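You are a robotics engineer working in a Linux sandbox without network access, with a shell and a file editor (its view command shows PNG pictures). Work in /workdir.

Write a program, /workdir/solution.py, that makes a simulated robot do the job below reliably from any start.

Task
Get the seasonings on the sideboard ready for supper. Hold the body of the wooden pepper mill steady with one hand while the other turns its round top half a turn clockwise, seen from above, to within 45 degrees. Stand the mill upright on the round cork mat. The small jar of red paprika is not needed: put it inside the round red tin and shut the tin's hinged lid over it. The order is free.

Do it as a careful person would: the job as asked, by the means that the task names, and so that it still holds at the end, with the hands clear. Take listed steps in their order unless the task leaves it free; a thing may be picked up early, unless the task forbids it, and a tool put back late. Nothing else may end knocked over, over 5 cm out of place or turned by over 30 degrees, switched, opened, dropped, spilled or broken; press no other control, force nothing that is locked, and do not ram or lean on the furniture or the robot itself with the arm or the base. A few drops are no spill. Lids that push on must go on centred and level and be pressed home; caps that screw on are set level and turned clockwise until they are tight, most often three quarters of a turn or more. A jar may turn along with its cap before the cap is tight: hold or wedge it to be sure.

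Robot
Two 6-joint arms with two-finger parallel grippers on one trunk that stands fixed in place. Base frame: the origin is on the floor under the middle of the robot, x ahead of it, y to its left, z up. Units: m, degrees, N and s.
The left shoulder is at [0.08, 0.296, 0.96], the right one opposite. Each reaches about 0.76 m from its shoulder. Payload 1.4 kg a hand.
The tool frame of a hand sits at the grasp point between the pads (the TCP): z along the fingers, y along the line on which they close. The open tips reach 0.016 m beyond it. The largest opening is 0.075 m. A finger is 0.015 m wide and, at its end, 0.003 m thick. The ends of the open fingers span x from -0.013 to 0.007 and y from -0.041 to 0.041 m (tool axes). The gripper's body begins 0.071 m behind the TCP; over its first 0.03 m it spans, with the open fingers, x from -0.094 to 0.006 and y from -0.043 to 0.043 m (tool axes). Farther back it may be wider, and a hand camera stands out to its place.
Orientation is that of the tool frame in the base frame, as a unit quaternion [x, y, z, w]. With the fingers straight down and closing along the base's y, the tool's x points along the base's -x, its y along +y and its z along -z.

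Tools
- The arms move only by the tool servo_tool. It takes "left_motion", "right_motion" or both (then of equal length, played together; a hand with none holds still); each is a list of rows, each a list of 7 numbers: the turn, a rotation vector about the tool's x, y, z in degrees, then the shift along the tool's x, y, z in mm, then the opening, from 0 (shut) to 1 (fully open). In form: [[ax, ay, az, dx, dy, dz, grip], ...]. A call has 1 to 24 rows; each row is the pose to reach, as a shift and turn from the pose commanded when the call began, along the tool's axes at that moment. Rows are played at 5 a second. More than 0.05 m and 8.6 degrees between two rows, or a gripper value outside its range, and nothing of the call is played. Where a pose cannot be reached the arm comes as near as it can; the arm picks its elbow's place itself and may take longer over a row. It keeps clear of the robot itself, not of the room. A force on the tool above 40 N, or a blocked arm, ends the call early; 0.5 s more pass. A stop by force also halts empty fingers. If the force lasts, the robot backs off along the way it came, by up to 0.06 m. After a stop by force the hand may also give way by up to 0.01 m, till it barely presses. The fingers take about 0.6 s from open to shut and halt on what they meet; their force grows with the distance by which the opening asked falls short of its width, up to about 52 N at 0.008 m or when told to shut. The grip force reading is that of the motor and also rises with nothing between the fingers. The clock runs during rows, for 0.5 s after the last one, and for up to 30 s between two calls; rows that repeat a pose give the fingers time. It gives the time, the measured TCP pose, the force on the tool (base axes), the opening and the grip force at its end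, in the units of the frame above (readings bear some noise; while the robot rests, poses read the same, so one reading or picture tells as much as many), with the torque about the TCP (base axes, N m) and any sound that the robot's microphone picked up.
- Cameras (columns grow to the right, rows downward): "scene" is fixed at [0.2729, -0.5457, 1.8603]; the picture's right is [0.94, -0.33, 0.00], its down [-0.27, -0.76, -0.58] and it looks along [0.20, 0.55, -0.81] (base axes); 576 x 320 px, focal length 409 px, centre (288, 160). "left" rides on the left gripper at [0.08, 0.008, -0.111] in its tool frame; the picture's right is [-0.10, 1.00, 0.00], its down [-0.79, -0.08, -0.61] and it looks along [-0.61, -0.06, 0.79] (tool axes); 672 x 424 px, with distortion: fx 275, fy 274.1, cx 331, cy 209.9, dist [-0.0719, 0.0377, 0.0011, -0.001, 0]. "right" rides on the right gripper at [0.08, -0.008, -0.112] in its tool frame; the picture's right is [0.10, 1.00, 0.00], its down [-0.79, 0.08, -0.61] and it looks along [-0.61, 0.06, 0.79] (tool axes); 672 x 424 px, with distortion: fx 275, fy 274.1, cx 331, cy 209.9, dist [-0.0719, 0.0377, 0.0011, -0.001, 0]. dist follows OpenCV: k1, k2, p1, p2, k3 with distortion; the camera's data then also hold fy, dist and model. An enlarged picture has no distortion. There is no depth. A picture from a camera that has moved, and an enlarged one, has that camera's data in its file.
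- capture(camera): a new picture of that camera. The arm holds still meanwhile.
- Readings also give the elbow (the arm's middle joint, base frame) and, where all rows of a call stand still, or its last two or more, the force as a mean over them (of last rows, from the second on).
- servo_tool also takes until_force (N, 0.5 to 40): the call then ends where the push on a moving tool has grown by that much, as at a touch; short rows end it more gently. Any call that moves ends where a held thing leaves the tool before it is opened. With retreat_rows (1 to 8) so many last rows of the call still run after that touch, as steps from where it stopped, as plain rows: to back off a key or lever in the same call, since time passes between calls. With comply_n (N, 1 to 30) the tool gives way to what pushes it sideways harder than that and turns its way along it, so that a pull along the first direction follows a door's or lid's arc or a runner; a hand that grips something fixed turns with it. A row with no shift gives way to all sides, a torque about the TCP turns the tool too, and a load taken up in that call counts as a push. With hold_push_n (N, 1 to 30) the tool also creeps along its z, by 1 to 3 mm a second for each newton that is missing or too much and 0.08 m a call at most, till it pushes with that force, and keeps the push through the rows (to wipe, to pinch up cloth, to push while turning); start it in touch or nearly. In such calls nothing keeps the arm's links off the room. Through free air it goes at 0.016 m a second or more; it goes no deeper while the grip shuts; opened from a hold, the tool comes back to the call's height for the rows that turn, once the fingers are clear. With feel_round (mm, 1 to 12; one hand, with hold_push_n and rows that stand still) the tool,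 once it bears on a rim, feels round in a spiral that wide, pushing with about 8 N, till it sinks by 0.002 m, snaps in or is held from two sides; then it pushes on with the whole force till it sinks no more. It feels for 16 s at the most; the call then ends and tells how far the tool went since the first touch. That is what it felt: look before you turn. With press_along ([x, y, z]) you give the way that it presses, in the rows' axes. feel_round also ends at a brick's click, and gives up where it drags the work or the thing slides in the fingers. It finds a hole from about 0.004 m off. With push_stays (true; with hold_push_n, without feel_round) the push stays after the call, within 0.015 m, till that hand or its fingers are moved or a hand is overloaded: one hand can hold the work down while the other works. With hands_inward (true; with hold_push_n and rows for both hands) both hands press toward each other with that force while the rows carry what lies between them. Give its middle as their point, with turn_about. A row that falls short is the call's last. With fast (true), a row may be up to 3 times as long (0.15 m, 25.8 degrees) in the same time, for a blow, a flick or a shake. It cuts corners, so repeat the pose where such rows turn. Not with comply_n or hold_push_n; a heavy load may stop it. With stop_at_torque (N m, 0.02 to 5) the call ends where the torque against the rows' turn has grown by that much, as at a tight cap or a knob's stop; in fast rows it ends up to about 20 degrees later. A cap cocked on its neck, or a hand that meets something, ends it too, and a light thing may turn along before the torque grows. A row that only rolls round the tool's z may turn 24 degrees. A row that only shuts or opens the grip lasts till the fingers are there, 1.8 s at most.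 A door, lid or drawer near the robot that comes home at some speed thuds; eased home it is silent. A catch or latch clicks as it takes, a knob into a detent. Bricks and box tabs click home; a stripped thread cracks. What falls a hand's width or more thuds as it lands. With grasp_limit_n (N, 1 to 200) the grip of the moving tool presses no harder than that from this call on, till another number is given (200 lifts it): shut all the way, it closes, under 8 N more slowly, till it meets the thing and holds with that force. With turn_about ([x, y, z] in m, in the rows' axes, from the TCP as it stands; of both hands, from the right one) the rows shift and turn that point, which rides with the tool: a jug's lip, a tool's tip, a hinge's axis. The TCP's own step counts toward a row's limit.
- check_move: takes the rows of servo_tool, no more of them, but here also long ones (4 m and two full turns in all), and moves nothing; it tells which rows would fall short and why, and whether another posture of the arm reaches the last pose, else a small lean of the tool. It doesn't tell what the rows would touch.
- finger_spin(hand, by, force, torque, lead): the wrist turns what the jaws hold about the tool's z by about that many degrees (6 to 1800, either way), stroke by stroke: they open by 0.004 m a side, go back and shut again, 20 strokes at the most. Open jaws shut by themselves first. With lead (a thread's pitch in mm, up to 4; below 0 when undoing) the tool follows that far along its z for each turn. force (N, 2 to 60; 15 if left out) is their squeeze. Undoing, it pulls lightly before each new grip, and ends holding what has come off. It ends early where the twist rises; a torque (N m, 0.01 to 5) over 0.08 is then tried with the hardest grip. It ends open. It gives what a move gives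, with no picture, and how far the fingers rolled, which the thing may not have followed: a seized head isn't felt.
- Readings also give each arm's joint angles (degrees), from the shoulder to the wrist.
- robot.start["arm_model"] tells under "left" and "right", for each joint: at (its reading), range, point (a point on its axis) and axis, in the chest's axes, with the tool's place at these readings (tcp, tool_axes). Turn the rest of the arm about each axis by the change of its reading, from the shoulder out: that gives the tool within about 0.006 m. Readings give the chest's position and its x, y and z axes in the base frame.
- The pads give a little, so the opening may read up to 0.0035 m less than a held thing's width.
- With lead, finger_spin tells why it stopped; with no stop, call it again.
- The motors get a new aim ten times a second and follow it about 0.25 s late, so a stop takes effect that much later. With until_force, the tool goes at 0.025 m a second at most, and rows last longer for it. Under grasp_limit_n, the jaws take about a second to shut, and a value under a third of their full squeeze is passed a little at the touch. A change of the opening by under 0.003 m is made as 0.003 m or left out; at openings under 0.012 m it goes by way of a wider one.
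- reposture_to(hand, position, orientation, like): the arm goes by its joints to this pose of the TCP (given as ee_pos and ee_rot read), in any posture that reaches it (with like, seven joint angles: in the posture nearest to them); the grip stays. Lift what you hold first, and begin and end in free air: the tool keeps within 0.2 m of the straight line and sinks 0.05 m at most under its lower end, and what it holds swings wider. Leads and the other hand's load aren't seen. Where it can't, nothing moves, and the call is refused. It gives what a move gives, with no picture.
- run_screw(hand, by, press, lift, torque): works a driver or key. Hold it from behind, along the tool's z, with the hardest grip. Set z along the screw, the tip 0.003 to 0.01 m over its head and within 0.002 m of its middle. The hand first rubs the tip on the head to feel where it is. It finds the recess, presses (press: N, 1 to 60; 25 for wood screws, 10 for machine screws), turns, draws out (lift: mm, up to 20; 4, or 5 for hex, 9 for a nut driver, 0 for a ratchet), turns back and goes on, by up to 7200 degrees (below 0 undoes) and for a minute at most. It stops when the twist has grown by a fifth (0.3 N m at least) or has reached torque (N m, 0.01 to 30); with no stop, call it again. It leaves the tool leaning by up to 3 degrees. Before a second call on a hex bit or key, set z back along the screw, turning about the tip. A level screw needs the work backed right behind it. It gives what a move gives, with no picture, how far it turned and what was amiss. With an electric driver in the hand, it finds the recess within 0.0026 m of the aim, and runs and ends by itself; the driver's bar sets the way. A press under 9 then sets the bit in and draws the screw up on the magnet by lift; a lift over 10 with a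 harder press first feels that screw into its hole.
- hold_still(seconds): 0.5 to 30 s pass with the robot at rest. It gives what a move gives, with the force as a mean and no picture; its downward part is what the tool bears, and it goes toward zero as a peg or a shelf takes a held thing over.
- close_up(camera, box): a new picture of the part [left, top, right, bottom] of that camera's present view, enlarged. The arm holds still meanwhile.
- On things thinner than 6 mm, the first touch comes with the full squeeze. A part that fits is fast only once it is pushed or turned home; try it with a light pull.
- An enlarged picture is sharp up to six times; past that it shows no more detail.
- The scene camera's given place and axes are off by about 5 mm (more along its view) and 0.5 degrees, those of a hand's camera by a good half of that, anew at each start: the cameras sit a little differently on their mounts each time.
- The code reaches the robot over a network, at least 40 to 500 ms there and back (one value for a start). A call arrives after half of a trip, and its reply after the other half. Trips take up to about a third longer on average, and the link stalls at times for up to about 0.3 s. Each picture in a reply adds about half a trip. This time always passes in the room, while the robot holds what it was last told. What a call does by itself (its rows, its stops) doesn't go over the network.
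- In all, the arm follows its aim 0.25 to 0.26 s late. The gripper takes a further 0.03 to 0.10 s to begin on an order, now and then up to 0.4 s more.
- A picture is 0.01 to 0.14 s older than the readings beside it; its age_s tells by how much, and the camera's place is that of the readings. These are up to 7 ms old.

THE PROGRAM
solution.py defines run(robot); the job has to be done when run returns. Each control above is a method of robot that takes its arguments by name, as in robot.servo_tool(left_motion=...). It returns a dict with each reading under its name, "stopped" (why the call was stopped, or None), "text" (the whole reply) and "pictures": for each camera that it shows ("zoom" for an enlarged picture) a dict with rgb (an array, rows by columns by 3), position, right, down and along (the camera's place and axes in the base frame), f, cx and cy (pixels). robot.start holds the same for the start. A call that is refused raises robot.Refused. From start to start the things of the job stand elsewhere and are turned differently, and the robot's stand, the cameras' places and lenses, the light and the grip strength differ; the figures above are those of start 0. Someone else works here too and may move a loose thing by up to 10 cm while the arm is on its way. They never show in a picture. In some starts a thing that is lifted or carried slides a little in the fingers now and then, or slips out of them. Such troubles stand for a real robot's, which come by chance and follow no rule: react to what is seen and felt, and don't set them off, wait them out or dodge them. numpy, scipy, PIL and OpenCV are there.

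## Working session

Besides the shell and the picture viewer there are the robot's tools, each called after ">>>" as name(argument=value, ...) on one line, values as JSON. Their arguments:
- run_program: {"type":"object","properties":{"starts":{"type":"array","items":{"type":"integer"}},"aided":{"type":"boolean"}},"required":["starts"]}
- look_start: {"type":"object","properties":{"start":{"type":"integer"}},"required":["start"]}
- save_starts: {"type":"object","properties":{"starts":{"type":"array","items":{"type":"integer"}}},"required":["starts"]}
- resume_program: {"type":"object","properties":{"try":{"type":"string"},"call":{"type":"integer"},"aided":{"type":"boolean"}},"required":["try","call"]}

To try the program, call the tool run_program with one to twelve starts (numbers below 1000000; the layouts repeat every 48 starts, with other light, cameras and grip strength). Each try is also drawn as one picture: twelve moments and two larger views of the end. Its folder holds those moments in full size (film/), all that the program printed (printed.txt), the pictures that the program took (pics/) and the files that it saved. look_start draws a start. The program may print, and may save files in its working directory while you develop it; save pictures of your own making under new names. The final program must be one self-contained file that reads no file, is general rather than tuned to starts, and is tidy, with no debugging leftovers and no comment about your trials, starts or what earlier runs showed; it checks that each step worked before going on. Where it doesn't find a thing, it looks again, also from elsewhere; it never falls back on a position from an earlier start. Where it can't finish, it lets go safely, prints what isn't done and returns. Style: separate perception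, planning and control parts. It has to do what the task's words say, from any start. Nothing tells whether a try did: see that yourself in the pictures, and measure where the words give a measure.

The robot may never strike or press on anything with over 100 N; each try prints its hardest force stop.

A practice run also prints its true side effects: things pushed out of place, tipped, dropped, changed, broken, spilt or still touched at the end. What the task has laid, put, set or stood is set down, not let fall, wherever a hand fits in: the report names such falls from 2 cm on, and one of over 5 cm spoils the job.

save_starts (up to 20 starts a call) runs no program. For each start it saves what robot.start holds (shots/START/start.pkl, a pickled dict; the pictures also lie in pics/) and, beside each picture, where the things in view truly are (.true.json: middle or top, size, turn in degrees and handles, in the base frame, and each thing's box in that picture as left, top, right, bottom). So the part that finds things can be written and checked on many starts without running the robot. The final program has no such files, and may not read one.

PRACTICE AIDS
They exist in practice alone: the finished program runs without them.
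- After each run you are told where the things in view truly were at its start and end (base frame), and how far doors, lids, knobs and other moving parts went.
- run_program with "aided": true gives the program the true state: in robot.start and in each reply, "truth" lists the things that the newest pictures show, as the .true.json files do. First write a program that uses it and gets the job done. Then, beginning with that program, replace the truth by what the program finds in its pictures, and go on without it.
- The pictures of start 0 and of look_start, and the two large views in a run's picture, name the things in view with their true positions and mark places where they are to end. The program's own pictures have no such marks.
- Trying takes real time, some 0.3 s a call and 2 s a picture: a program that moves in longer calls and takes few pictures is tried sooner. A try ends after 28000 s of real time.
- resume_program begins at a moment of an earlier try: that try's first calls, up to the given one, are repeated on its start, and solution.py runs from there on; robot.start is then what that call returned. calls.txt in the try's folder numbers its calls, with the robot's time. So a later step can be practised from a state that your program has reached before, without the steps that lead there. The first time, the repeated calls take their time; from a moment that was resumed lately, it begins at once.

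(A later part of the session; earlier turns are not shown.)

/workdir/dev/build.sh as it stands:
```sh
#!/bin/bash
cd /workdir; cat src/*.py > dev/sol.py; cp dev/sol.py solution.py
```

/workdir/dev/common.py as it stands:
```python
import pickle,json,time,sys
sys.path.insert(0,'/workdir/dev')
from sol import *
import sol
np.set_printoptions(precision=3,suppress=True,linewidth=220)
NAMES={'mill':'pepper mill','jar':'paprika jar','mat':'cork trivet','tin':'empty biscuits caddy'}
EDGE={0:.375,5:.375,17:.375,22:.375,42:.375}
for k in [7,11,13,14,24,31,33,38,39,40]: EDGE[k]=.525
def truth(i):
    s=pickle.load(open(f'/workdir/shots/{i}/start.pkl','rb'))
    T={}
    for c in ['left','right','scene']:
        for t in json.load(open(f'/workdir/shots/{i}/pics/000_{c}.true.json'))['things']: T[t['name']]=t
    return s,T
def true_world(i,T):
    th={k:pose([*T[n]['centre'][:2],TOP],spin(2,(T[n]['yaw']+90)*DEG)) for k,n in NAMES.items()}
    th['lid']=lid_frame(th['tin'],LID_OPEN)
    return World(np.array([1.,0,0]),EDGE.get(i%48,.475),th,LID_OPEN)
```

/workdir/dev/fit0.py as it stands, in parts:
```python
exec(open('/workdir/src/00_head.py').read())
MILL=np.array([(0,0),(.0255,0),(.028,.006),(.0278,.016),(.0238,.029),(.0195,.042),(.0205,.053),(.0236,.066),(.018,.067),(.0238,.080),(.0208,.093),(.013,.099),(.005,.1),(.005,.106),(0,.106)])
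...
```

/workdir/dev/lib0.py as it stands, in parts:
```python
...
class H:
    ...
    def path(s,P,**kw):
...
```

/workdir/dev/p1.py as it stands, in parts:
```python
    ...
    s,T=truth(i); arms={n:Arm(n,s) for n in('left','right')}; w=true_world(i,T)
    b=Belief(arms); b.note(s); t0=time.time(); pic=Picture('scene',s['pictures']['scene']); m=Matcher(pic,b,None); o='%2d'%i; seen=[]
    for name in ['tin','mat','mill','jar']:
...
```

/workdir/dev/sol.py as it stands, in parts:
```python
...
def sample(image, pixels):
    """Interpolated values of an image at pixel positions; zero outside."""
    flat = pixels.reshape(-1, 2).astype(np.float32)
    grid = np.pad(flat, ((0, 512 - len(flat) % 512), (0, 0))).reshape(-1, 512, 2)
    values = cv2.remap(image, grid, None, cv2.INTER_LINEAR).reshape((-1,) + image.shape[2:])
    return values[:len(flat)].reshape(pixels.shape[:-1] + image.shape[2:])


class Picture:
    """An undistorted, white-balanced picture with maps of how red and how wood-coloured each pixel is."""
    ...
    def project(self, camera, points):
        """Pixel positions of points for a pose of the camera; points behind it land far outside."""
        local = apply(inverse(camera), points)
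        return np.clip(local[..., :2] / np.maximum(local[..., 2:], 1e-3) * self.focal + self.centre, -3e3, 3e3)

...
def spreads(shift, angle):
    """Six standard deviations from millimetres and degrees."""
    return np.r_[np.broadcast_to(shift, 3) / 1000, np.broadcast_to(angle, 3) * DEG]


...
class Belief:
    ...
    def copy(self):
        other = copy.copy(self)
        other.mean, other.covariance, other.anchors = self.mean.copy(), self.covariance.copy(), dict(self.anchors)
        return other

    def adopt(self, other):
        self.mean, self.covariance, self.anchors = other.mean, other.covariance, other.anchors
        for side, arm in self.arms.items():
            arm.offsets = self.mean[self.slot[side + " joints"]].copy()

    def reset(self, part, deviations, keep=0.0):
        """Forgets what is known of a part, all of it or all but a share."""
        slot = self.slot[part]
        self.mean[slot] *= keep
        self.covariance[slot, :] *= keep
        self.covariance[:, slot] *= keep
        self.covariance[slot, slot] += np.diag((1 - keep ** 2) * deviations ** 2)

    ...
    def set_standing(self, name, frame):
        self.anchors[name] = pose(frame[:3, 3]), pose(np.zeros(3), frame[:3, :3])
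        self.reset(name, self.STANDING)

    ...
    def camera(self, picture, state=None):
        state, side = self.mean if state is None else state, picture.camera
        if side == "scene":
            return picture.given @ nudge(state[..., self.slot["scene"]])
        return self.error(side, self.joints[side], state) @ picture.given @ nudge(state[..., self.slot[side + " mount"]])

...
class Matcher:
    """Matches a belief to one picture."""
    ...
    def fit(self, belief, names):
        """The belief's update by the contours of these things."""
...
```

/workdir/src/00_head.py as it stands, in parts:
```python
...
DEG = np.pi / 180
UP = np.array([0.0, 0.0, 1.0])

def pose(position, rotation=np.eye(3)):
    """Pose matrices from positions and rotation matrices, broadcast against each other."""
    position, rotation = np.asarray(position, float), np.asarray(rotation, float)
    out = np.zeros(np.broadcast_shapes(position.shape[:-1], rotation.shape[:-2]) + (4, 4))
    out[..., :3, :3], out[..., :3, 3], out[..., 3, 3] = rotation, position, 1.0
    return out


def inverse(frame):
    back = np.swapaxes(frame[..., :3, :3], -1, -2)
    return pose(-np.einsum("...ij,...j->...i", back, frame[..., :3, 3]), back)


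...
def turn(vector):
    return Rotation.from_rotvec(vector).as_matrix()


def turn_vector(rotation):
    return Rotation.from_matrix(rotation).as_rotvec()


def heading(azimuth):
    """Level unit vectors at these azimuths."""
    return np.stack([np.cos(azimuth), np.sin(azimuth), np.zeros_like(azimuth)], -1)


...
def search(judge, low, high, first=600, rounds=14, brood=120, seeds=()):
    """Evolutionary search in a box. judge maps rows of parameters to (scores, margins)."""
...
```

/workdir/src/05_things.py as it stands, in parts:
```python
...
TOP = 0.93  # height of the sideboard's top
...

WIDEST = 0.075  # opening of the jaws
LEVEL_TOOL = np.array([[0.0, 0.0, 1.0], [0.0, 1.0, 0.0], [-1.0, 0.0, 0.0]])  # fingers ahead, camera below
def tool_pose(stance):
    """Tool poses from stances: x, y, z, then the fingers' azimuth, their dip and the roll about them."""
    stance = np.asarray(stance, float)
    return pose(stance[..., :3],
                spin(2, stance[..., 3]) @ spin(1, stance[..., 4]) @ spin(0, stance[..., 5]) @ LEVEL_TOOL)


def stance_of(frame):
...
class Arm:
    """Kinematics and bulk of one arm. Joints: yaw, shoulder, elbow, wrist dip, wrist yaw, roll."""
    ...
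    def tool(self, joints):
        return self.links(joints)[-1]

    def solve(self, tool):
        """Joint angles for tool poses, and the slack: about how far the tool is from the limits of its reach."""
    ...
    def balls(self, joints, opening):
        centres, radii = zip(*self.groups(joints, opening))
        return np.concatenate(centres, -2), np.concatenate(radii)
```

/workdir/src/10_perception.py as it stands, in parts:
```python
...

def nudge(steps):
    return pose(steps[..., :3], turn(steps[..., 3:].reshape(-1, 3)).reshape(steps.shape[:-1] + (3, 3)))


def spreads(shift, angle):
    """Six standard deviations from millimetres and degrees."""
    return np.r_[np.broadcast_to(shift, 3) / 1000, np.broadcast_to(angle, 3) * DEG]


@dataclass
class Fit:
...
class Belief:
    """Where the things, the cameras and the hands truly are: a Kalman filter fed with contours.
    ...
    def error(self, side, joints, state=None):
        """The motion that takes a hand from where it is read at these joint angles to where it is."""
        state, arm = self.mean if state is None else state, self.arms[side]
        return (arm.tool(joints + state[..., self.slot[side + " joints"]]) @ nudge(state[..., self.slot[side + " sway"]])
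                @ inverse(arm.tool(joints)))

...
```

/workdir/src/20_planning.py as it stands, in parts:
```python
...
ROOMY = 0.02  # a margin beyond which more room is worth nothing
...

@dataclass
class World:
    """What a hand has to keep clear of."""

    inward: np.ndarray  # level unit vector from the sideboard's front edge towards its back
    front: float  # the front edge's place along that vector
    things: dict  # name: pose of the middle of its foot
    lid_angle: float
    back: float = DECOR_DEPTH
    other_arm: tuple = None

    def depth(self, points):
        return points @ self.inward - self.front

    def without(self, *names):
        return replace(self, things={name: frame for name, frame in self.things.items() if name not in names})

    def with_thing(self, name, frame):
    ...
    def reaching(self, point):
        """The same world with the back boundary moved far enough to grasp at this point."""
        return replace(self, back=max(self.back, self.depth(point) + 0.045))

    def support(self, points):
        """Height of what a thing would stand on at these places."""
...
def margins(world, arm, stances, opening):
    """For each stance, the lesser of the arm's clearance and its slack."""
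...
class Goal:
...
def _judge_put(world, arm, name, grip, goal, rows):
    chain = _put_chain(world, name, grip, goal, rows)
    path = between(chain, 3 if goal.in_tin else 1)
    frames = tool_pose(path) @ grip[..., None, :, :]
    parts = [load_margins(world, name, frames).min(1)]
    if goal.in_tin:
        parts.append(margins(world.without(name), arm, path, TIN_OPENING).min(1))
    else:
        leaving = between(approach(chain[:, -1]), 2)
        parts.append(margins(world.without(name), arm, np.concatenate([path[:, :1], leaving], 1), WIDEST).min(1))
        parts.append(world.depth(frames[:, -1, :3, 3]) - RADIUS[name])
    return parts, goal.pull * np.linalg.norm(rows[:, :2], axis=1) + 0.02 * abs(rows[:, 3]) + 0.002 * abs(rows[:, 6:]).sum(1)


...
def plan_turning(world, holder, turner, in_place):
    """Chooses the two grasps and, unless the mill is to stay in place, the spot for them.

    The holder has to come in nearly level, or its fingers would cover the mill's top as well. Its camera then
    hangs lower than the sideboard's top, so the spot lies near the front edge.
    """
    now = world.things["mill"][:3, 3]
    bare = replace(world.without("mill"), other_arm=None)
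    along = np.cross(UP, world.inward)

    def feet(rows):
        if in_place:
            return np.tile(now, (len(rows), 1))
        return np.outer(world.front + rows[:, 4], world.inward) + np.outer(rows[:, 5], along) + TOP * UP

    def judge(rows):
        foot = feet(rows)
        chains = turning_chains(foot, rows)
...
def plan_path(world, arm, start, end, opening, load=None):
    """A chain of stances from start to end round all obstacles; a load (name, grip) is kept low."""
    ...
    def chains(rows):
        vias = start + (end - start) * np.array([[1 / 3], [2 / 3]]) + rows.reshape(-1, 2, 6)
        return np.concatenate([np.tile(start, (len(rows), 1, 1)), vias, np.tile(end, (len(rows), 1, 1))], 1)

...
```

```bash
cd /workdir; python - <<'E'
p=open('src/20_planning.py').read()
p=p.replace('''    inward: np.ndarray  # level unit vector from the sideboard's front edge towards its back
    front: float  # the front edge's place along that vector
''','''    edge: Edge
''').replace('''    def depth(self, points):
        return points @ self.inward - self.front

''','').replace("self.depth(","self.edge.depth(").replace("world.depth(","world.edge.depth(")
p=p.replace('''    along = np.cross(UP, world.inward)
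''','').replace("np.outer(world.front + rows[:, 4], world.inward) + np.outer(rows[:, 5], along) + TOP * UP","world.edge.points(rows[:, 5], rows[:, 4])")
p+='''def plan_lookout(world, arm, along, target):
    """A stance in front of the sideboard, near this place along it, from which the hand's camera sees the target."""
    point = world.edge.points(along, -0.12) + 0.15 * UP
    wanted = np.r_[point, np.arctan2(*(target - point)[1::-1]) * 0.7, 52 * DEG, 0.0]
    span = np.array([0.12, 0.1, 0.08, 0.4, 0.2, 0.0])

    def judge(rows):
        room = margins(world, arm, wanted + rows * span, WIDEST)
        return np.minimum(room, 2 * ROOMY) - 0.005 * (rows ** 2).sum(1), room

    return wanted + span * search(judge, -np.ones(6), np.ones(6), first=100, rounds=8, brood=40, seeds=[np.zeros(6)])[0]


'''
open('src/20_planning.py','w').write(p)
t=open('src/05_things.py').read()
t=t.replace('''WIDEST = 0.075''','''@dataclass
class Edge:
    """The front edge of the sideboard's top."""

    front: float  # its distance from the robot's middle
    facing: float  # azimuth from it towards the back

    def depth(self, points):
        return points @ heading(self.facing) - self.front

    def points(self, along, depth=0.0):
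        """Points of the top's plane, so far to the left and so far behind the edge."""
        along, depth = (np.asarray(each)[..., None] for each in (along, depth))
        return (self.front + depth) * heading(self.facing) + along * heading(self.facing + np.pi / 2) + TOP * UP


WIDEST = 0.075''')
open('src/05_things.py','w').write(t)
c=open('dev/common.py').read()
c=c.replace("World(np.array([1.,0,0]),EDGE.get(i%48,.475),","World(Edge(EDGE.get(i%48,.475),0.),")
open('dev/common.py','w').write(c)
E
cat > src/30_control.py <<'E'
# ======================================================================================
# Control
# ======================================================================================

BRISK, GENTLE = (0.03, 6 * DEG), (0.012, 4 * DEG)  # shift and turn from one row to the next


class Trouble(Exception):
    """A step has not gone as planned."""


class Hand:
    """Moves one hand to where it is truly meant to be, by what the belief knows of the arm's errors."""

    def __init__(self, robot, arm, belief):
        self.robot, self.arm, self.belief, self.side = robot, arm, belief, arm.name
        self.aim = belief.tools[self.side]  # the pose last commanded
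        self.opening = WIDEST  # the opening last commanded
        self.trim = np.zeros(6)  # by how much the commands must lead for the soft joints to get there

    @property
    def stance(self):
        return stance_of(self.belief.tool(self.side))

    @property
    def width(self):
        return self.belief.openings[self.side]

    def _commands(self, stances):
        tools = tool_pose(stances)
        read = inverse(self.belief.error(self.side, self.arm.solve(tools)[0] - self.arm.offsets)) @ tools
        return pose(read[..., :3, 3] + self.trim[:3], turn(self.trim[3:]) @ read[..., :3, :3])

    def _lag(self):
        read = self.belief.tools[self.side]
        return np.r_[self.aim[:3, 3] - read[:3, 3], turn_vector(self.aim[:3, :3] @ read[:3, :3].T)]

    def _play(self, poses, openings):
        for first in range(0, len(poses), 24):
            batch, grips = poses[first:first + 24], openings[first:first + 24]
            steps = inverse(self.aim) @ batch
            rows = np.c_[turn_vector(steps[:, :3, :3]) / DEG, steps[:, :3, 3] * 1000, np.clip(grips / WIDEST, 0, 1)]
            reply = self.robot.servo_tool(**{self.side + "_motion": rows.tolist()})
            self.belief.note(reply)
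            self.aim, self.opening = batch[-1], grips[-1]
            if reply["stopped"] or any("out of reach" in key for key in reply):
                self.aim = self.belief.tools[self.side]
            if reply["stopped"]:
                raise Trouble(f"the {self.side} hand was stopped: {reply['stopped']}")

    def follow(self, chain, pace=GENTLE, openings=None):
        """Goes through these stances, with these openings or the present one."""
        chain = np.array(chain, ndmin=2)
        openings = np.r_[self.opening, np.broadcast_to(self.opening if openings is None else openings, len(chain))]
        chain = np.r_[[self.stance], chain]
        marks = np.linspace(0, len(chain) - 1, 100 * (len(chain) - 1) + 1)
        poses = self._commands(np.column_stack([np.interp(marks, np.arange(len(chain)), column) for column in chain.T]))
        poses = nudge(np.outer(np.maximum(1 - marks, 0), twist(self.aim @ inverse(poses[0])))) @ poses
        steps = twist(inverse(poses[:-1]) @ poses[1:])
        time = np.r_[0, np.cumsum(np.maximum(np.linalg.norm(steps[:, :3], axis=1) / pace[0],
                                             np.linalg.norm(steps[:, 3:], axis=1) / pace[1]) + 1e-6)]
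        rows = np.searchsorted(time, np.linspace(0, time[-1], int(time[-1]) + 2)[1:] - 1e-9)
        self._play(poses[rows], np.interp(marks[rows], np.arange(len(chain)), openings))

    def settle(self, stance, within=0.002):
        """Corrects the hand's place in free air until it rests at this stance."""
        for _ in range(3):
            miss = twist(inverse(tool_pose(stance)) @ self.belief.tool(self.side))
            if np.linalg.norm(miss[:3]) < within and np.linalg.norm(miss[3:]) < 2 * DEG:
                return
            self.trim = self._lag()
            self.follow(stance)

    def grip(self, opening):
        self._play(np.array([self.aim] * 2), np.full(2, opening))


E
python - <<'E'
s=open('/workdir/src/00_head.py').read()
s=s.replace('''def heading(''','''def nudge(steps):
    """Poses from rows of six: a shift and a rotation vector."""
    return pose(steps[..., :3], turn(steps[..., 3:].reshape(-1, 3)).reshape(steps.shape[:-1] + (3, 3)))


def twist(frame):
    return np.concatenate([frame[..., :3, 3], turn_vector(frame[..., :3, :3])], -1)


def heading(''')
open('/workdir/src/00_head.py','w').write(s)
p=open('/workdir/src/10_perception.py').read()
a=p.index("def nudge"); b=p.index("def spreads")
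open('/workdir/src/10_perception.py','w').write(p[:a]+p[b:])
E
dev/build.sh
cat > solution.py <<'E'
import sys; sys.path.insert(0,'/workdir/dev')
from common import *
import os
def run(robot):
    s=robot.start; i=int(os.getcwd().split('start')[-1]) if 'start' in os.getcwd() else 0
    _,T=truth(i%48); w=true_world(i,T)
    arms={n:Arm(n,s) for n in('left','right')}; b=Belief(arms); b.note(s); H={n:Hand(robot,a,b) for n,a in arms.items()}
    log=[]; last=[s]
    on=b.note
    def note(r): last[0]=r; on(r)
    b.note=note
    rec=[]; f=open('log.txt','w')
    def snap(c): rec.append((c,last[0],robot.capture(camera=c)['pictures'][c]))
    def zoom(p,r):
        c=s['pictures']['scene']; d=np.array(p)-c['position']; z=d@c['along']
        u,v,k=c['cx']+c['f']*(d@c['right'])/z, c['cy']+c['f']*(d@c['down'])/z, c['f']/z*r
        u=np.clip(u,1.8*k,576-1.8*k); v=np.clip(v,k,320-k)
        rec.append(('scene',last[0],robot.close_up(camera='scene',box=[float(u-k*1.8),float(v-k),float(u+k*1.8),float(v+k)])['pictures']['zoom']))
    def go(n,st):
        h=H[n]; o='left' if n=='right' else 'right'
        ww=replace(w,other_arm=arms[o].balls(b.joints[o],WIDEST)); t0=time.time()
        p=plan_path(ww,h.arm,h.stance,st,WIDEST); h.follow(p.chains['path'][1:],BRISK)
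        print(n,'path',p.margin,len(p.chains['path']),st,'lag',h._lag()[:3]*1000,h._lag()[3:]/DEG,time.time()-t0,file=f)
    for n in arms:
        go(n,plan_lookout(w,arms[n],arms[n].side*.33,w.edge.points(0.,.1))); snap(n)
    snap('scene')
    zoom(w.things['tin'][:3,3]+[0,0,.08],.2); zoom((w.things['mill'][:3,3]+w.things['jar'][:3,3])/2+[0,0,.04],.16)
    for n in arms:
        st=H[n].stance
        go(n,plan_lookout(w,arms[n],arms[n].side*.12,w.edge.points(0.,.1))); snap(n)
        go(n,st)
    pickle.dump((s,s.get('truth'),rec),open('rec.pkl','wb')); print(os.getcwd())
E
```

```text
(no output)
```

>>> run_program(starts=[33], aided=true)

```text
start 33: the program ran to its end; ended at 15 s after 13 calls; force stops 0; side effects: none; picture: runs/009_start33/film.png
truly, at the start (base frame, m): pepper mill middle [0.709, 0.039, 0.963], turned -76.0 degrees; pepper mill top middle [0.709, 0.039, 1.013], turned to 0.0 degrees (shut 0.0, open 360.0); cork trivet middle [0.639, 0.285, 0.937], turned -157.0 degrees; paprika jar middle [0.629, 0.042, 0.967], turned 48.0 degrees; empty biscuits caddy middle [0.606, -0.15, 0.98], turned 166.0 degrees; empty biscuits caddy lid middle [0.583, -0.244, 1.101], turned to 105.0 degrees (shut 0.0, open 105.0); wine cooler dial middle [0.565, 0.507, 0.812], turned to 70.0 degrees (shut 0.0, open 140.0)
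truly, at the end (base frame, m): pepper mill middle [0.709, 0.039, 0.963], turned -76.0 degrees; pepper mill top middle [0.709, 0.039, 1.013], turned to 0.0 degrees (shut 0.0, open 360.0); cork trivet middle [0.639, 0.285, 0.937], turned -157.0 degrees; paprika jar middle [0.629, 0.042, 0.967], turned 48.0 degrees; empty biscuits caddy middle [0.606, -0.15, 0.98], turned 166.0 degrees; empty biscuits caddy lid middle [0.583, -0.244, 1.101], turned to 105.0 degrees (shut 0.0, open 105.0)
truly, parts that move: pepper mill top turns from 0 (shut) to 360 (open) degrees: 0 at the start, 0 to 0 on the way, 0 at the end; empty biscuits caddy lid turns from 0 (shut) to 105 (open) degrees: 105 at the start, 105 to 105 on the way, 105 at the end; wine cooler dial turns from 0 (shut) to 140 (open) degrees: 70 at the start, 70 to 70 on the way, 70 at the end
/workdir/runs/009_start33
```

```bash
cd /workdir; cat runs/009_start33/log.txt; cat runs/009_start33/calls.txt | cut -c1-200 | head -20; cat > dev/mont.py <<'E'
import sys,pickle,cv2,numpy as np
ims=[]
for r in sys.argv[1:]:
    s,T,rec=pickle.load(open(f'/workdir/runs/{r}/rec.pkl','rb'))
    for c,o,p in rec:
        im=p['rgb'][:,:,::-1]
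        ims.append(cv2.resize(im if c=='scene' else im[::-1,::-1],(448,282)))
while len(ims)%4: ims.append(ims[0]*0)
cv2.imwrite('/workdir/dev/v.png',np.vstack([np.hstack(ims[k:k+4]) for k in range(0,len(ims),4)]))
E
python dev/mont.py 009_start33
```

```text
left path 0.04339809458727745 2 [ 0.405  0.33   1.08  -0.688  0.908  0.   ] lag [-0.4  0.6  2.8] [-0.304 -0.368 -0.175] 7.206485271453857
right path 0.04157166533077139 2 [ 0.405 -0.33   1.08   0.688  0.908  0.   ] lag [-1.  -0.2 -0.3] [0.279 0.123 0.463] 5.3246424198150635
left path 0.051028377452266536 2 [ 0.405  0.12   1.08  -0.35   0.908  0.   ] lag [ 1.7 -1.2  0.2] [ 0.223 -0.102  0.157] 4.48977518081665
left path 0.051028377452266536 2 [ 0.405  0.33   1.077 -0.682  0.917  0.003] lag [1.2 0.1 1.2] [-0.249  0.05  -0.345] 3.990938663482666
right path 0.051142359196184935 2 [ 0.405 -0.12   1.08   0.35   0.908  0.   ] lag [1.1 0.6 1.3] [-0.149 -0.089 -0.37 ] 3.6622378826141357
right path 0.051142359196184935 2 [ 0.406 -0.33   1.081  0.67   0.91  -0.011] lag [0.8 0.3 0.2] [ 0.412 -0.201  0.532] 3.6044914722442627
1 2.7 s servo_tool
2 2.8 s capture
3 5.5 s servo_tool
4 5.6 s capture
5 5.7 s capture
6 5.8 s close_up
7 6.0 s close_up
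8 8.3 s servo_tool
9 8.3 s capture
10 10.4 s servo_tool
11 12.7 s servo_tool
12 12.8 s capture
13 14.8 s servo_tool
```

View /workdir/dev/v.png

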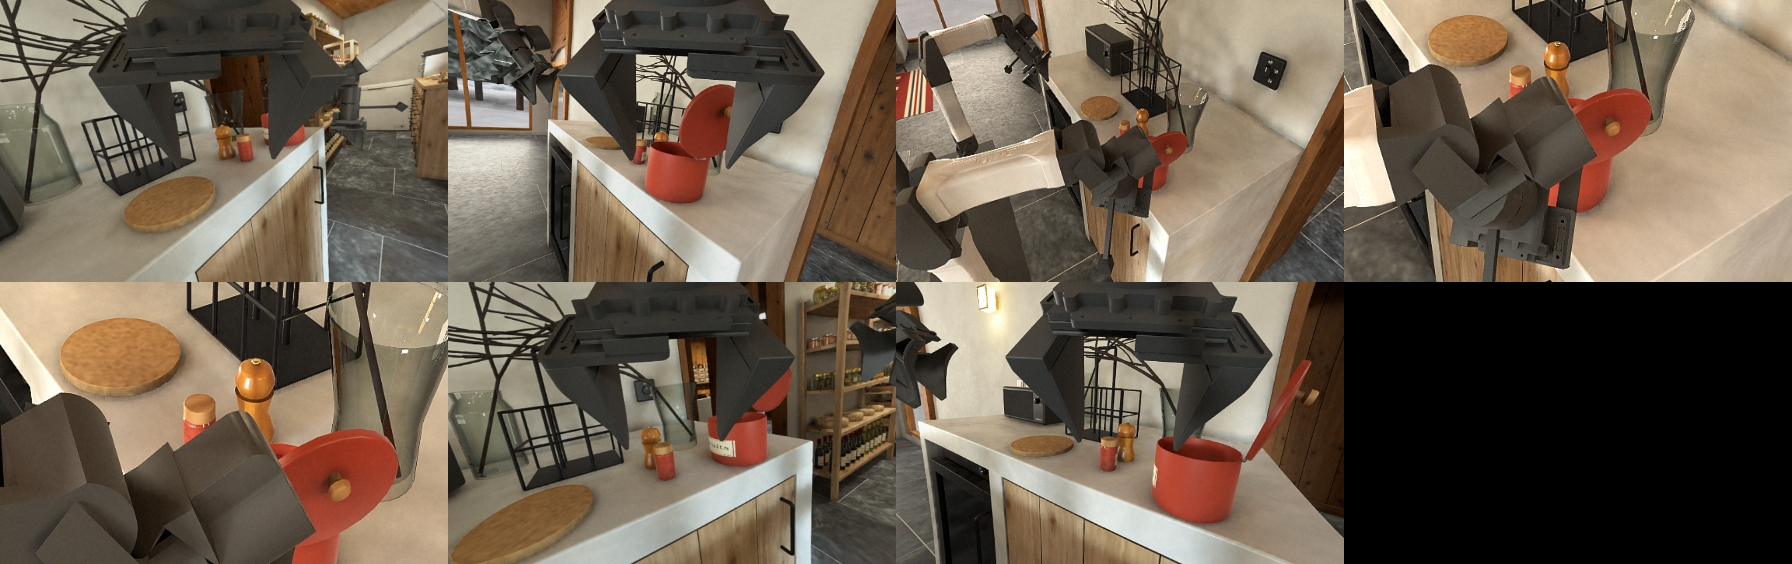

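```bash
cd /workdir; sed -i 's/\* 0.7, 52 \* DEG, 0.0\]/* 0.7, 40 * DEG, 0.0]/; s/along, -0.12) + 0.15 \* UP/along, -0.11) + 0.15 * UP/' src/20_planning.py; cat src/*.py > dev/sol.py
python - <<'E'
s=open('/workdir/solution.py').read()
a=s.index("    for n in arms:\n        go(n,plan_lookout(w,arms[n],arms[n].side*.33"); b=s.index("    pickle.dump")
s=s[:a]+'''    zoom(w.things['tin'][:3,3]+[0,0,.08],.2); zoom((w.things['mill'][:3,3]+w.things['jar'][:3,3])/2+[0,0,.04],.16)
    for n in arms:
        go(n,plan_lookout(w,arms[n],arms[n].side*.13,w.edge.points(0.,.1))); snap(n)
        go(n,plan_lookout(w,arms[n],arms[n].side*.33,w.edge.points(arms[n].side*.1,.1))); snap(n)
'''+s[b:].replace("; print(os.getcwd())","")
open('/workdir/solution.py','w').write(s)
E
```

```text
(no output)
```

>>> run_program(starts=[59,83,78,48,70,74], aided=true)

```text
start 59: the program ran to its end; ended at 11 s after 10 calls; force stops 0; side effects: none; picture: runs/010_start59/film.png
truly, at the start (base frame, m): pepper mill middle [0.708, 0.08, 0.963], turned 170.0 degrees; pepper mill top middle [0.708, 0.08, 1.013], turned to 0.0 degrees (shut 0.0, open 360.0); cork trivet middle [0.615, 0.454, 0.937], turned -14.0 degrees; paprika jar middle [0.63, -0.103, 0.967], turned 60.0 degrees; empty biscuits caddy middle [0.633, -0.228, 0.98], turned 94.0 degrees; empty biscuits caddy lid middle [0.536, -0.236, 1.101], turned to 105.0 degrees (shut 0.0, open 105.0); wine cooler dial middle [0.565, 0.507, 0.812], turned to 70.0 degrees (shut 0.0, open 140.0)
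truly, at the end (base frame, m): pepper mill middle [0.708, 0.08, 0.963], turned 170.0 degrees; pepper mill top middle [0.708, 0.08, 1.013], turned to 0.0 degrees (shut 0.0, open 360.0); cork trivet middle [0.615, 0.454, 0.937], turned -14.0 degrees; paprika jar middle [0.63, -0.103, 0.967], turned 60.0 degrees; empty biscuits caddy middle [0.633, -0.228, 0.98], turned 94.0 degrees; empty biscuits caddy lid middle [0.536, -0.236, 1.101], turned to 105.0 degrees (shut 0.0, open 105.0); wine cooler dial middle [0.565, 0.507, 0.812], turned to 70.0 degrees (shut 0.0, open 140.0)
truly, parts that move: pepper mill top turns from 0 (shut) to 360 (open) degrees: 0 at the start, 0 to 0 on the way, 0 at the end; empty biscuits caddy lid turns from 0 (shut) to 105 (open) degrees: 105 at the start, 105 to 105 on the way, 105 at the end; wine cooler dial turns from 0 (shut) to 140 (open) degrees: 70 at the start, 70 to 70 on the way, 70 at the end

start 83: the program ran to its end; ended at 13 s after 10 calls; force stops 0; side effects: none; picture: runs/010_start83/film.png
truly, at the start (base frame, m): pepper mill middle [0.525, 0.044, 0.963], turned -10.0 degrees; pepper mill top middle [0.525, 0.044, 1.013], turned to -0.0 degrees (shut 0.0, open 360.0); cork trivet middle [0.561, 0.235, 0.937], turned 98.0 degrees; paprika jar middle [0.503, -0.154, 0.967], turned -122.0 degrees; empty biscuits caddy middle [0.617, -0.358, 0.98], turned -176.0 degrees; empty biscuits caddy lid middle [0.624, -0.455, 1.101], turned to 105.0 degrees (shut 0.0, open 105.0); flared glass vase middle [0.75, -0.19, 1.03], turned -90.0 degrees
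truly, at the end (base frame, m): pepper mill middle [0.525, 0.044, 0.963], turned -10.0 degrees; pepper mill top middle [0.525, 0.044, 1.013], turned to -0.0 degrees (shut 0.0, open 360.0); cork trivet middle [0.561, 0.235, 0.937], turned 98.0 degrees; paprika jar middle [0.503, -0.154, 0.967], turned -122.0 degrees; empty biscuits caddy middle [0.617, -0.358, 0.98], turned -176.0 degrees; empty biscuits caddy lid middle [0.624, -0.455, 1.101], turned to 105.0 degrees (shut 0.0, open 105.0); wine cooler dial middle [0.515, 0.407, 0.812], turned to 70.0 degrees (shut 0.0, open 140.0); radio volume dial middle [0.765, 0.452, 1.045], turned to 0.0 degrees (shut 0.0, open 140.0); flared glass vase middle [0.75, -0.19, 1.03], turned -90.0 degrees
truly, parts that move: pepper mill top turns from 0 (shut) to 360 (open) degrees: -0 at the start, -0 to -0 on the way, -0 at the end; empty biscuits caddy lid turns from 0 (shut) to 105 (open) degrees: 105 at the start, 105 to 105 on the way, 105 at the end; radio volume dial turns from 0 (shut) to 140 (open) degrees: 0 at the start, 0 to 0 on the way, 0 at the end; wine cooler dial turns from 0 (shut) to 140 (open) degrees: 70 at the start, 70 to 70 on the way, 70 at the end

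start 78: the program ran to its end; ended at 10 s after 10 calls; force stops 0; side effects: none; picture: runs/010_start78/film.png
truly, at the start (base frame, m): pepper mill middle [0.621, 0.16, 0.963], turned -160.0 degrees; pepper mill top middle [0.621, 0.16, 1.013], turned to -0.0 degrees (shut 0.0, open 360.0); cork trivet middle [0.559, 0.391, 0.937], turned -96.0 degrees; paprika jar middle [0.605, 0.083, 0.967], turned -138.0 degrees; empty biscuits caddy middle [0.551, -0.228, 0.98], turned -7.0 degrees; empty biscuits caddy lid middle [0.563, -0.131, 1.101], turned to 105.0 degrees (shut 0.0, open 105.0); wine cooler dial middle [0.515, 0.457, 0.812], turned to 70.0 degrees (shut 0.0, open 140.0)
truly, at the end (base frame, m): pepper mill middle [0.621, 0.16, 0.963], turned -160.0 degrees; pepper mill top middle [0.621, 0.16, 1.013], turned to -0.0 degrees (shut 0.0, open 360.0); cork trivet middle [0.559, 0.391, 0.937], turned -96.0 degrees; paprika jar middle [0.605, 0.083, 0.967], turned -138.0 degrees; empty biscuits caddy middle [0.551, -0.228, 0.98], turned -7.0 degrees; empty biscuits caddy lid middle [0.563, -0.131, 1.101], turned to 105.0 degrees (shut 0.0, open 105.0); wine cooler dial middle [0.515, 0.457, 0.812], turned to 70.0 degrees (shut 0.0, open 140.0); radio volume dial middle [0.765, 0.502, 1.045], turned to 0.0 degrees (shut 0.0, open 140.0); flared glass vase middle [0.75, -0.14, 1.03], turned -90.0 degrees
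truly, parts that move: pepper mill top turns from 0 (shut) to 360 (open) degrees: -0 at the start, -0 to -0 on the way, -0 at the end; empty biscuits caddy lid turns from 0 (shut) to 105 (open) degrees: 105 at the start, 105 to 105 on the way, 105 at the end; wine cooler dial turns from 0 (shut) to 140 (open) degrees: 70 at the start, 70 to 70 on the way, 70 at the end; radio volume dial turns from 0 (shut) to 140 (open) degrees: 0 at the start, 0 to 0 on the way, 0 at the end

start 48: the program ran to its end; ended at 10 s after 10 calls; force stops 0; side effects: none; picture: runs/010_start48/film.png
truly, at the start (base frame, m): pepper mill middle [0.444, 0.166, 0.963], turned -25.0 degrees; pepper mill top middle [0.444, 0.166, 1.013], turned to 0.0 degrees (shut 0.0, open 360.0); cork trivet middle [0.483, 0.334, 0.937], turned 167.0 degrees; paprika jar middle [0.569, 0.001, 0.967], turned -93.0 degrees; empty biscuits caddy middle [0.468, -0.256, 0.98], turned -130.0 degrees; empty biscuits caddy lid middle [0.543, -0.318, 1.101], turned to 105.0 degrees (shut 0.0, open 105.0); wine cooler dial middle [0.415, 0.457, 0.812], turned to 70.0 degrees (shut 0.0, open 140.0); wire bottle carrier middle [0.72, 0.175, 1.104], turned -90.0 degrees; flared glass vase middle [0.65, -0.14, 1.03], turned -90.0 degrees
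truly, at the end (base frame, m): pepper mill middle [0.444, 0.166, 0.963], turned -25.0 degrees; pepper mill top middle [0.444, 0.166, 1.013], turned to 0.0 degrees (shut 0.0, open 360.0); cork trivet middle [0.483, 0.334, 0.937], turned 167.0 degrees; paprika jar middle [0.569, 0.001, 0.967], turned -93.0 degrees; empty biscuits caddy middle [0.468, -0.256, 0.98], turned -130.0 degrees; empty biscuits caddy lid middle [0.543, -0.318, 1.101], turned to 105.0 degrees (shut 0.0, open 105.0); wine cooler dial middle [0.415, 0.457, 0.812], turned to 70.0 degrees (shut 0.0, open 140.0); radio volume dial middle [0.665, 0.502, 1.045], turned to 0.0 degrees (shut 0.0, open 140.0); flared glass vase middle [0.65, -0.14, 1.03], turned -90.0 degrees
truly, parts that move: pepper mill top turns from 0 (shut) to 360 (open) degrees: 0 at the start, 0 to 0 on the way, 0 at the end; empty biscuits caddy lid turns from 0 (shut) to 105 (open) degrees: 105 at the start, 105 to 105 on the way, 105 at the end; wine cooler dial turns from 0 (shut) to 140 (open) degrees: 70 at the start, 70 to 70 on the way, 70 at the end; radio volume dial turns from 0 (shut) to 140 (open) degrees: 0 at the start, 0 to 0 on the way, 0 at the end

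start 70: the program ran to its end; ended at 13 s after 10 calls; force stops 0; side effects: none; picture: runs/010_start70/film.png
truly, at the start (base frame, m): pepper mill middle [0.482, 0.036, 0.963], turned 145.0 degrees; pepper mill top middle [0.482, 0.036, 1.013], turned to 0.0 degrees (shut 0.0, open 360.0); cork trivet middle [0.466, 0.315, 0.937], turned 174.0 degrees; paprika jar middle [0.57, -0.014, 0.967], turned -143.0 degrees; empty biscuits caddy middle [0.459, -0.191, 0.98], turned -109.0 degrees; empty biscuits caddy lid middle [0.55, -0.223, 1.101], turned to 104.1 degrees (shut 0.0, open 105.0); wine cooler dial middle [0.415, 0.457, 0.812], turned to 70.0 degrees (shut 0.0, open 140.0); flared glass vase middle [0.65, -0.14, 1.03], turned -90.0 degrees
truly, at the end (base frame, m): pepper mill middle [0.482, 0.036, 0.963], turned 145.0 degrees; pepper mill top middle [0.482, 0.036, 1.013], turned to 0.0 degrees (shut 0.0, open 360.0); cork trivet middle [0.466, 0.315, 0.937], turned 174.0 degrees; paprika jar middle [0.57, -0.014, 0.967], turned -143.0 degrees; empty biscuits caddy middle [0.459, -0.191, 0.98], turned -109.0 degrees; empty biscuits caddy lid middle [0.55, -0.223, 1.101], turned to 104.1 degrees (shut 0.0, open 105.0); wine cooler dial middle [0.415, 0.457, 0.812], turned to 70.0 degrees (shut 0.0, open 140.0); flared glass vase middle [0.65, -0.14, 1.03], turned -90.0 degrees; radio volume dial middle [0.665, 0.502, 1.045], turned to 0.0 degrees (shut 0.0, open 140.0)
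truly, parts that move: pepper mill top turns from 0 (shut) to 360 (open) degrees: 0 at the start, 0 to 0 on the way, 0 at the end; empty biscuits caddy lid turns from 0 (shut) to 105 (open) degrees: 104.1 at the start, 104.1 to 104.1 on the way, 104.1 at the end; wine cooler dial turns from 0 (shut) to 140 (open) degrees: 70 at the start, 70 to 70 on the way, 70 at the end; radio volume dial turns from 0 (shut) to 140 (open) degrees: 0 at the start, 0 to 0 on the way, 0 at the end

start 74: the program ran to its end; ended at 11 s after 10 calls; force stops 0; side effects: none; picture: runs/010_start74/film.png
truly, at the start (base frame, m): pepper mill middle [0.577, 0.137, 0.963], turned -108.0 degrees; pepper mill top middle [0.577, 0.137, 1.013], turned to 0.0 degrees (shut 0.0, open 360.0); cork trivet middle [0.549, 0.328, 0.937], turned -95.0 degrees; paprika jar middle [0.511, 0.031, 0.967], turned 93.0 degrees; empty biscuits caddy middle [0.645, -0.306, 0.98], turned 87.0 degrees; empty biscuits caddy lid middle [0.548, -0.301, 1.101], turned to 105.0 degrees (shut 0.0, open 105.0); flared glass vase middle [0.75, -0.14, 1.03], turned -90.0 degrees
truly, at the end (base frame, m): pepper mill middle [0.577, 0.137, 0.963], turned -108.0 degrees; pepper mill top middle [0.577, 0.137, 1.013], turned to 0.0 degrees (shut 0.0, open 360.0); cork trivet middle [0.549, 0.328, 0.937], turned -95.0 degrees; paprika jar middle [0.511, 0.031, 0.967], turned 93.0 degrees; empty biscuits caddy middle [0.645, -0.306, 0.98], turned 87.0 degrees; empty biscuits caddy lid middle [0.548, -0.301, 1.101], turned to 105.0 degrees (shut 0.0, open 105.0); wine cooler dial middle [0.515, 0.457, 0.812], turned to 70.0 degrees (shut 0.0, open 140.0); radio volume dial middle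 [0.765, 0.502, 1.045], turned to 0.0 degrees (shut 0.0, open 140.0); flared glass vase middle [0.75, -0.14, 1.03], turned -90.0 degrees
truly, parts that move: pepper mill top turns from 0 (shut) to 360 (open) degrees: 0 at the start, 0 to 0 on the way, 0 at the end; empty biscuits caddy lid turns from 0 (shut) to 105 (open) degrees: 105 at the start, 105 to 105 on the way, 105 at the end; wine cooler dial turns from 0 (shut) to 140 (open) degrees: 70 at the start, 70 to 70 on the way, 70 at the end; radio volume dial turns from 0 (shut) to 140 (open) degrees: 0 at the start, 0 to 0 on the way, 0 at the end
```

```bash
cd /workdir/dev; cat > p2.py <<'E'
from common import *
import glob
ims=[]
for r in sys.argv[1:]:
    s,_,rec=pickle.load(open(f'/workdir/runs/{r}/rec.pkl','rb')); i=int(r.split('start')[1]); _,T=truth(i%48); w=true_world(i,T)
    arms={n:Arm(n,s) for n in('left','right')}; b=Belief(arms); b.note(s)
    for n in NAMES: b.set_standing(n,w.things[n]); b.reset(n,spreads(.4,[0,0,.5]))
    row=[]
    for c,o,p in [('scene',s,s['pictures']['scene'])]+rec:
        b.note(o); pic=Picture(c,p); t0=time.time(); m=Matcher(pic,b,None); f=m.fit(b,NAMES); t=b.copy(); t.mean,t.covariance=f.mean,f.covariance; b.adopt(t)
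        print(r,c,{k:(round(float(v),2),round(float(f.visible[k]),1)) for k,v in f.support.items()}, (b.mean[b.slot[c+' joints']]/DEG).round(1) if c!='scene' else '', (b.mean[b.slot[c+' sway']]/spreads(1,1)).round(1) if c!='scene' else '')
        cam=b.camera(pic)
        if c!='scene' or not row:
            y,z=np.meshgrid(np.arange(.6,-.5,-.004),np.arange(.03,-.09,-.001))
            a=sample(pic.rgb,pic.project(cam,np.stack([w.edge.front-z*0+z,y,z*0+TOP],-1)))
            d=sample(pic.rgb,pic.project(cam,np.stack([w.edge.front+z*0,y,z+TOP],-1)))
            im=np.vstack([a[:60],d]).clip(0,255).astype(np.uint8)[:,:,::-1].copy(); im[30,::20]=(0,0,255); im[90,::20]=(0,0,255); im[140,::20]=(0,255,0)
            row.append(im)
    ims.append(np.hstack(row))
cv2.imwrite('v.png',np.vstack(ims))
E
export OMP_NUM_THREADS=1 OPENBLAS_NUM_THREADS=1; python p2.py 010_start59 010_start83 010_start78 010_start48 010_start70 010_start74 | cut -c5-
```

```text
start59 scene {'lid': (0.81, 1.0), 'tin': (0.98, 0.8), 'jar': (0.86, 0.5), 'mill': (0.9, 1.0), 'mat': (1.0, 0.6)}  
start59 scene {'lid': (0.86, 1.0), 'tin': (1.0, 0.9), 'jar': (0.79, 0.5), 'mill': (0.9, 0.7)}  
start59 scene {'lid': (0.92, 0.5), 'tin': (1.0, 0.3), 'jar': (0.76, 0.5), 'mill': (0.89, 1.0), 'mat': (1.0, 0.1)}  
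start59 left {'mill': (0.97, 1.0), 'jar': (0.93, 1.0), 'lid': (0.85, 1.0), 'tin': (1.0, 0.8)} [ 0.  -2.3  0.6 -1.  -0.8 -3.4] [ 0.8  0.  -0.4  0.  -0.2 -0. ]
start59 left {'mill': (0.91, 1.0), 'jar': (0.89, 1.0), 'lid': (0.89, 1.0), 'tin': (0.98, 0.7), 'mat': (0.96, 0.5)} [ 1.1 -1.7  0.5 -1.8 -1.7 -2.8] [ 1.1  1.1 -1.3 -0.  -0.1 -0. ]
start59 right {'lid': (0.8, 0.5), 'tin': (0.98, 0.7), 'jar': (0.94, 1.0), 'mill': (0.84, 1.0), 'mat': (0.96, 1.0)} [ 1.   0.2  0.3 -0.2 -2.2 -0.5] [ 0.1  0.4  0.   0.1 -0.  -0. ]
start59 right {'lid': (0.87, 1.0), 'tin': (1.0, 0.7), 'jar': (0.98, 1.0), 'mill': (0.67, 0.6), 'mat': (1.0, 1.0)} [ 0.5  0.1  0.2  0.3 -1.5 -0.5] [ 0.   0.5 -0.5 -0.1 -0.2  0.1]
start83 scene {'mill': (0.94, 1.0), 'jar': (0.72, 1.0), 'lid': (0.9, 1.0), 'tin': (0.85, 0.9), 'mat': (0.93, 1.0)}  
start83 scene {'jar': (0.82, 1.0), 'lid': (0.73, 0.9), 'tin': (0.93, 1.0)}  
start83 scene {'mill': (0.92, 1.0), 'jar': (0.8, 1.0), 'tin': (0.85, 0.4)}  
start83 left {'mill': (0.97, 1.0), 'jar': (0.78, 1.0), 'tin': (0.97, 0.5), 'lid': (1.0, 0.4), 'mat': (1.0, 0.7)} [-0.9 -0.8 -0.1 -1.2  0.5 -1.7] [ 0.3 -0.3 -0.2 -0.1 -0.1 -0. ]
start83 left {'mill': (0.96, 0.9), 'jar': (0.78, 1.0), 'tin': (0.88, 0.7), 'lid': (1.0, 0.6), 'mat': (0.99, 1.0)} [-0.1 -0.7 -0.2 -1.7 -0.  -1.3] [ 0.6  0.3 -0.9 -0.1 -0.1  0. ]
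start83 right {'jar': (0.79, 1.0), 'mill': (0.8, 1.0), 'tin': (0.81, 0.5), 'mat': (0.99, 1.0)} [ 0.9 -1.9  0.3 -0.5 -0.9  1.7] [ 0.7  0.3 -0.4  0.  -0.2  0. ]
start83 right {'lid': (0.88, 1.0), 'jar': (0.85, 1.0), 'tin': (0.8, 1.0), 'mill': (0.73, 1.0), 'mat': (0.82, 0.6)} [-0.2 -1.5  0.1 -1.1 -0.3  1.2] [ 1.1 -0.8 -1.4  0.1 -0.1  0. ]
start78 scene {'mill': (0.97, 1.0), 'jar': (0.7, 1.0), 'lid': (0.82, 1.0), 'tin': (1.0, 0.8), 'mat': (1.0, 1.0)}  
start78 scene {'mill': (0.95, 0.5), 'jar': (0.71, 0.7), 'lid': (0.86, 1.0), 'tin': (0.93, 0.8)}  
start78 scene {'mill': (0.96, 1.0), 'jar': (0.74, 1.0), 'tin': (1.0, 0.5), 'mat': (1.0, 0.2)}  
start78 left {'mill': (0.94, 0.7), 'jar': (0.84, 1.0), 'lid': (0.66, 0.2), 'tin': (0.94, 0.8), 'mat': (1.0, 0.4)} [-0.5  0.3 -0.3  1.9  2.3  0.5] [-0.2 -0.3 -0.1 -0.1  0.1  0. ]
start78 left {'mill': (0.91, 1.0), 'jar': (0.73, 1.0), 'lid': (0.68, 0.4), 'tin': (0.94, 0.8), 'mat': (1.0, 0.8)} [-0.3  0.4 -0.5  2.3  1.7  0.3] [-0.5 -0.1  0.3  0.  -0.2 -0.2]
start78 right {'lid': (0.88, 0.7), 'tin': (0.91, 0.8), 'jar': (0.93, 1.0), 'mill': (0.85, 1.0), 'mat': (0.93, 1.0)} [ 1.2 -3.1 -0.2 -1.5 -0.5  3.5] [ 0.9  0.3 -0.7  0.  -0.2  0. ]
start78 right {'tin': (0.84, 1.0), 'lid': (0.85, 0.7), 'jar': (0.94, 1.0), 'mill': (0.73, 0.7), 'mat': (0.98, 1.0)} [-0.1 -2.  -0.5 -3.2 -0.   2.5] [ 1.7 -2.4 -1.9  0.  -0.  -0.1]
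start48 scene {'lid': (0.96, 1.0), 'tin': (0.69, 0.8), 'jar': (0.56, 1.0), 'mill': (0.77, 1.0), 'mat': (0.97, 0.7)}  
start48 scene {'lid': (0.9, 1.0), 'tin': (0.81, 0.8), 'jar': (0.47, 1.0)}  
start48 scene {'jar': (0.58, 1.0), 'mill': (0.77, 1.0), 'mat': (0.91, 0.4)}  
start48 left {'mill': (0.87, 1.0), 'jar': (0.73, 1.0), 'tin': (0.87, 1.0), 'lid': (1.0, 0.7), 'mat': (0.96, 0.5)} [-2.6 -2.2 -0.7 -1.6  2.2 -5.1] [ 1.1 -1.2 -1.  -0.2 -0.3 -0. ]
start48 left {'mill': (0.9, 1.0), 'jar': (0.89, 0.7), 'tin': (0.89, 1.0), 'lid': (0.83, 0.6), 'mat': (0.98, 1.0)} [-2.4 -2.3 -0.4 -1.6  1.8 -4.2] [ 1.6 -0.2 -1.5  0.7 -0.1  0.4]
start48 right {'tin': (0.91, 0.8), 'lid': (0.84, 0.8), 'mill': (0.77, 1.0), 'jar': (0.86, 1.0), 'mat': (1.0, 0.7)} [ 2.  -1.4 -0.2 -2.  -2.   3. ] [ 0.8  0.9 -0.6  0.1 -0.2  0. ]
start48 right {'tin': (0.84, 1.0), 'lid': (0.69, 0.4), 'jar': (0.77, 0.9), 'mill': (0.64, 1.0), 'mat': (0.92, 0.7)} [ 1.3 -1.3 -0.2 -2.3 -1.7  2.3] [ 1.  -0.1 -1.5 -0.2 -0.  -0.2]
start70 scene {'mill': (0.91, 1.0), 'jar': (0.57, 1.0), 'lid': (0.79, 1.0), 'tin': (0.85, 1.0), 'mat': (0.98, 1.0)}  
start70 scene {'mill': (0.95, 0.5), 'jar': (0.61, 0.6), 'lid': (0.98, 1.0), 'tin': (0.93, 1.0)}  
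start70 scene {'mill': (0.87, 1.0), 'jar': (0.75, 1.0), 'tin': (0.9, 0.5)}  
start70 left {'mill': (0.9, 1.0), 'tin': (0.9, 0.9), 'lid': (1.0, 0.3), 'mat': (1.0, 0.5)} [-0.8 -0.3  0.1  0.1  0.8 -0.2] [ 0.2 -0.4 -0.2 -0.1 -0.1  0. ]
start70 left {'mill': (0.95, 0.8), 'jar': (0.71, 0.5), 'tin': (0.91, 1.0), 'lid': (0.88, 0.4), 'mat': (1.0, 1.0)} [ 0.2  0.1 -0.1  0.  -0.1  0.2] [ 0.4  0.3 -0.6  0.  -0.2 -0.1]
start70 right {'tin': (0.9, 0.9), 'lid': (0.96, 0.6), 'mill': (0.9, 1.0), 'jar': (0.92, 1.0), 'mat': (0.97, 1.0)} [-0.5  0.6  0.5  2.1  0.2 -1.9] [-0.2 -0.3  0.1 -0.   0.1 -0. ]
start70 right {'tin': (0.91, 1.0), 'lid': (0.9, 0.6), 'mill': (0.86, 0.6), 'mat': (0.98, 1.0)} [-0.6  0.6  0.4  2.3  0.6 -1.9] [-0.6 -0.   0.3 -0.  -0.1  0. ]
start74 scene {'lid': (0.77, 0.9), 'tin': (1.0, 0.6), 'jar': (0.68, 1.0), 'mill': (0.88, 1.0), 'mat': (0.95, 0.8)}  
start74 scene {'lid': (0.78, 0.9), 'tin': (1.0, 0.7), 'jar': (0.63, 0.5)}  
start74 scene {'jar': (0.66, 1.0), 'mill': (0.9, 1.0), 'mat': (0.97, 0.8)}  
start74 left {'jar': (0.97, 1.0), 'mill': (0.98, 0.9), 'lid': (0.59, 0.6), 'tin': (0.98, 0.7), 'mat': (1.0, 0.5)} [ 0.2  0.6 -0.2  0.8 -0.3 -1.4] [-0.2 -0.   0.1 -0.   0.1 -0. ]
start74 left {'mill': (0.97, 1.0), 'jar': (0.85, 1.0), 'lid': (0.87, 0.7), 'tin': (0.93, 0.8), 'mat': (1.0, 0.9)} [ 0.2  0.6 -0.4  1.3 -0.7 -1.5] [-0.8 -0.2  0.2  0.  -0.1 -0.1]
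start74 right {'lid': (0.87, 0.6), 'jar': (0.93, 1.0), 'tin': (1.0, 0.4), 'mill': (0.83, 0.7), 'mat': (1.0, 1.0)} [ 2.4 -1.7  0.3 -2.3 -2.5 -1. ] [ 0.7  0.8 -0.4  0.2 -0.2 -0. ]
start74 right {'lid': (0.9, 0.8), 'tin': (0.97, 0.8), 'jar': (0.77, 1.0), 'mill': (0.75, 0.6), 'mat': (0.98, 0.8)} [ 0.6 -1.7  0.1 -2.9 -1.2 -2. ] [ 1.4 -0.2 -2.4  0.2 -0.2 -0.1]
```

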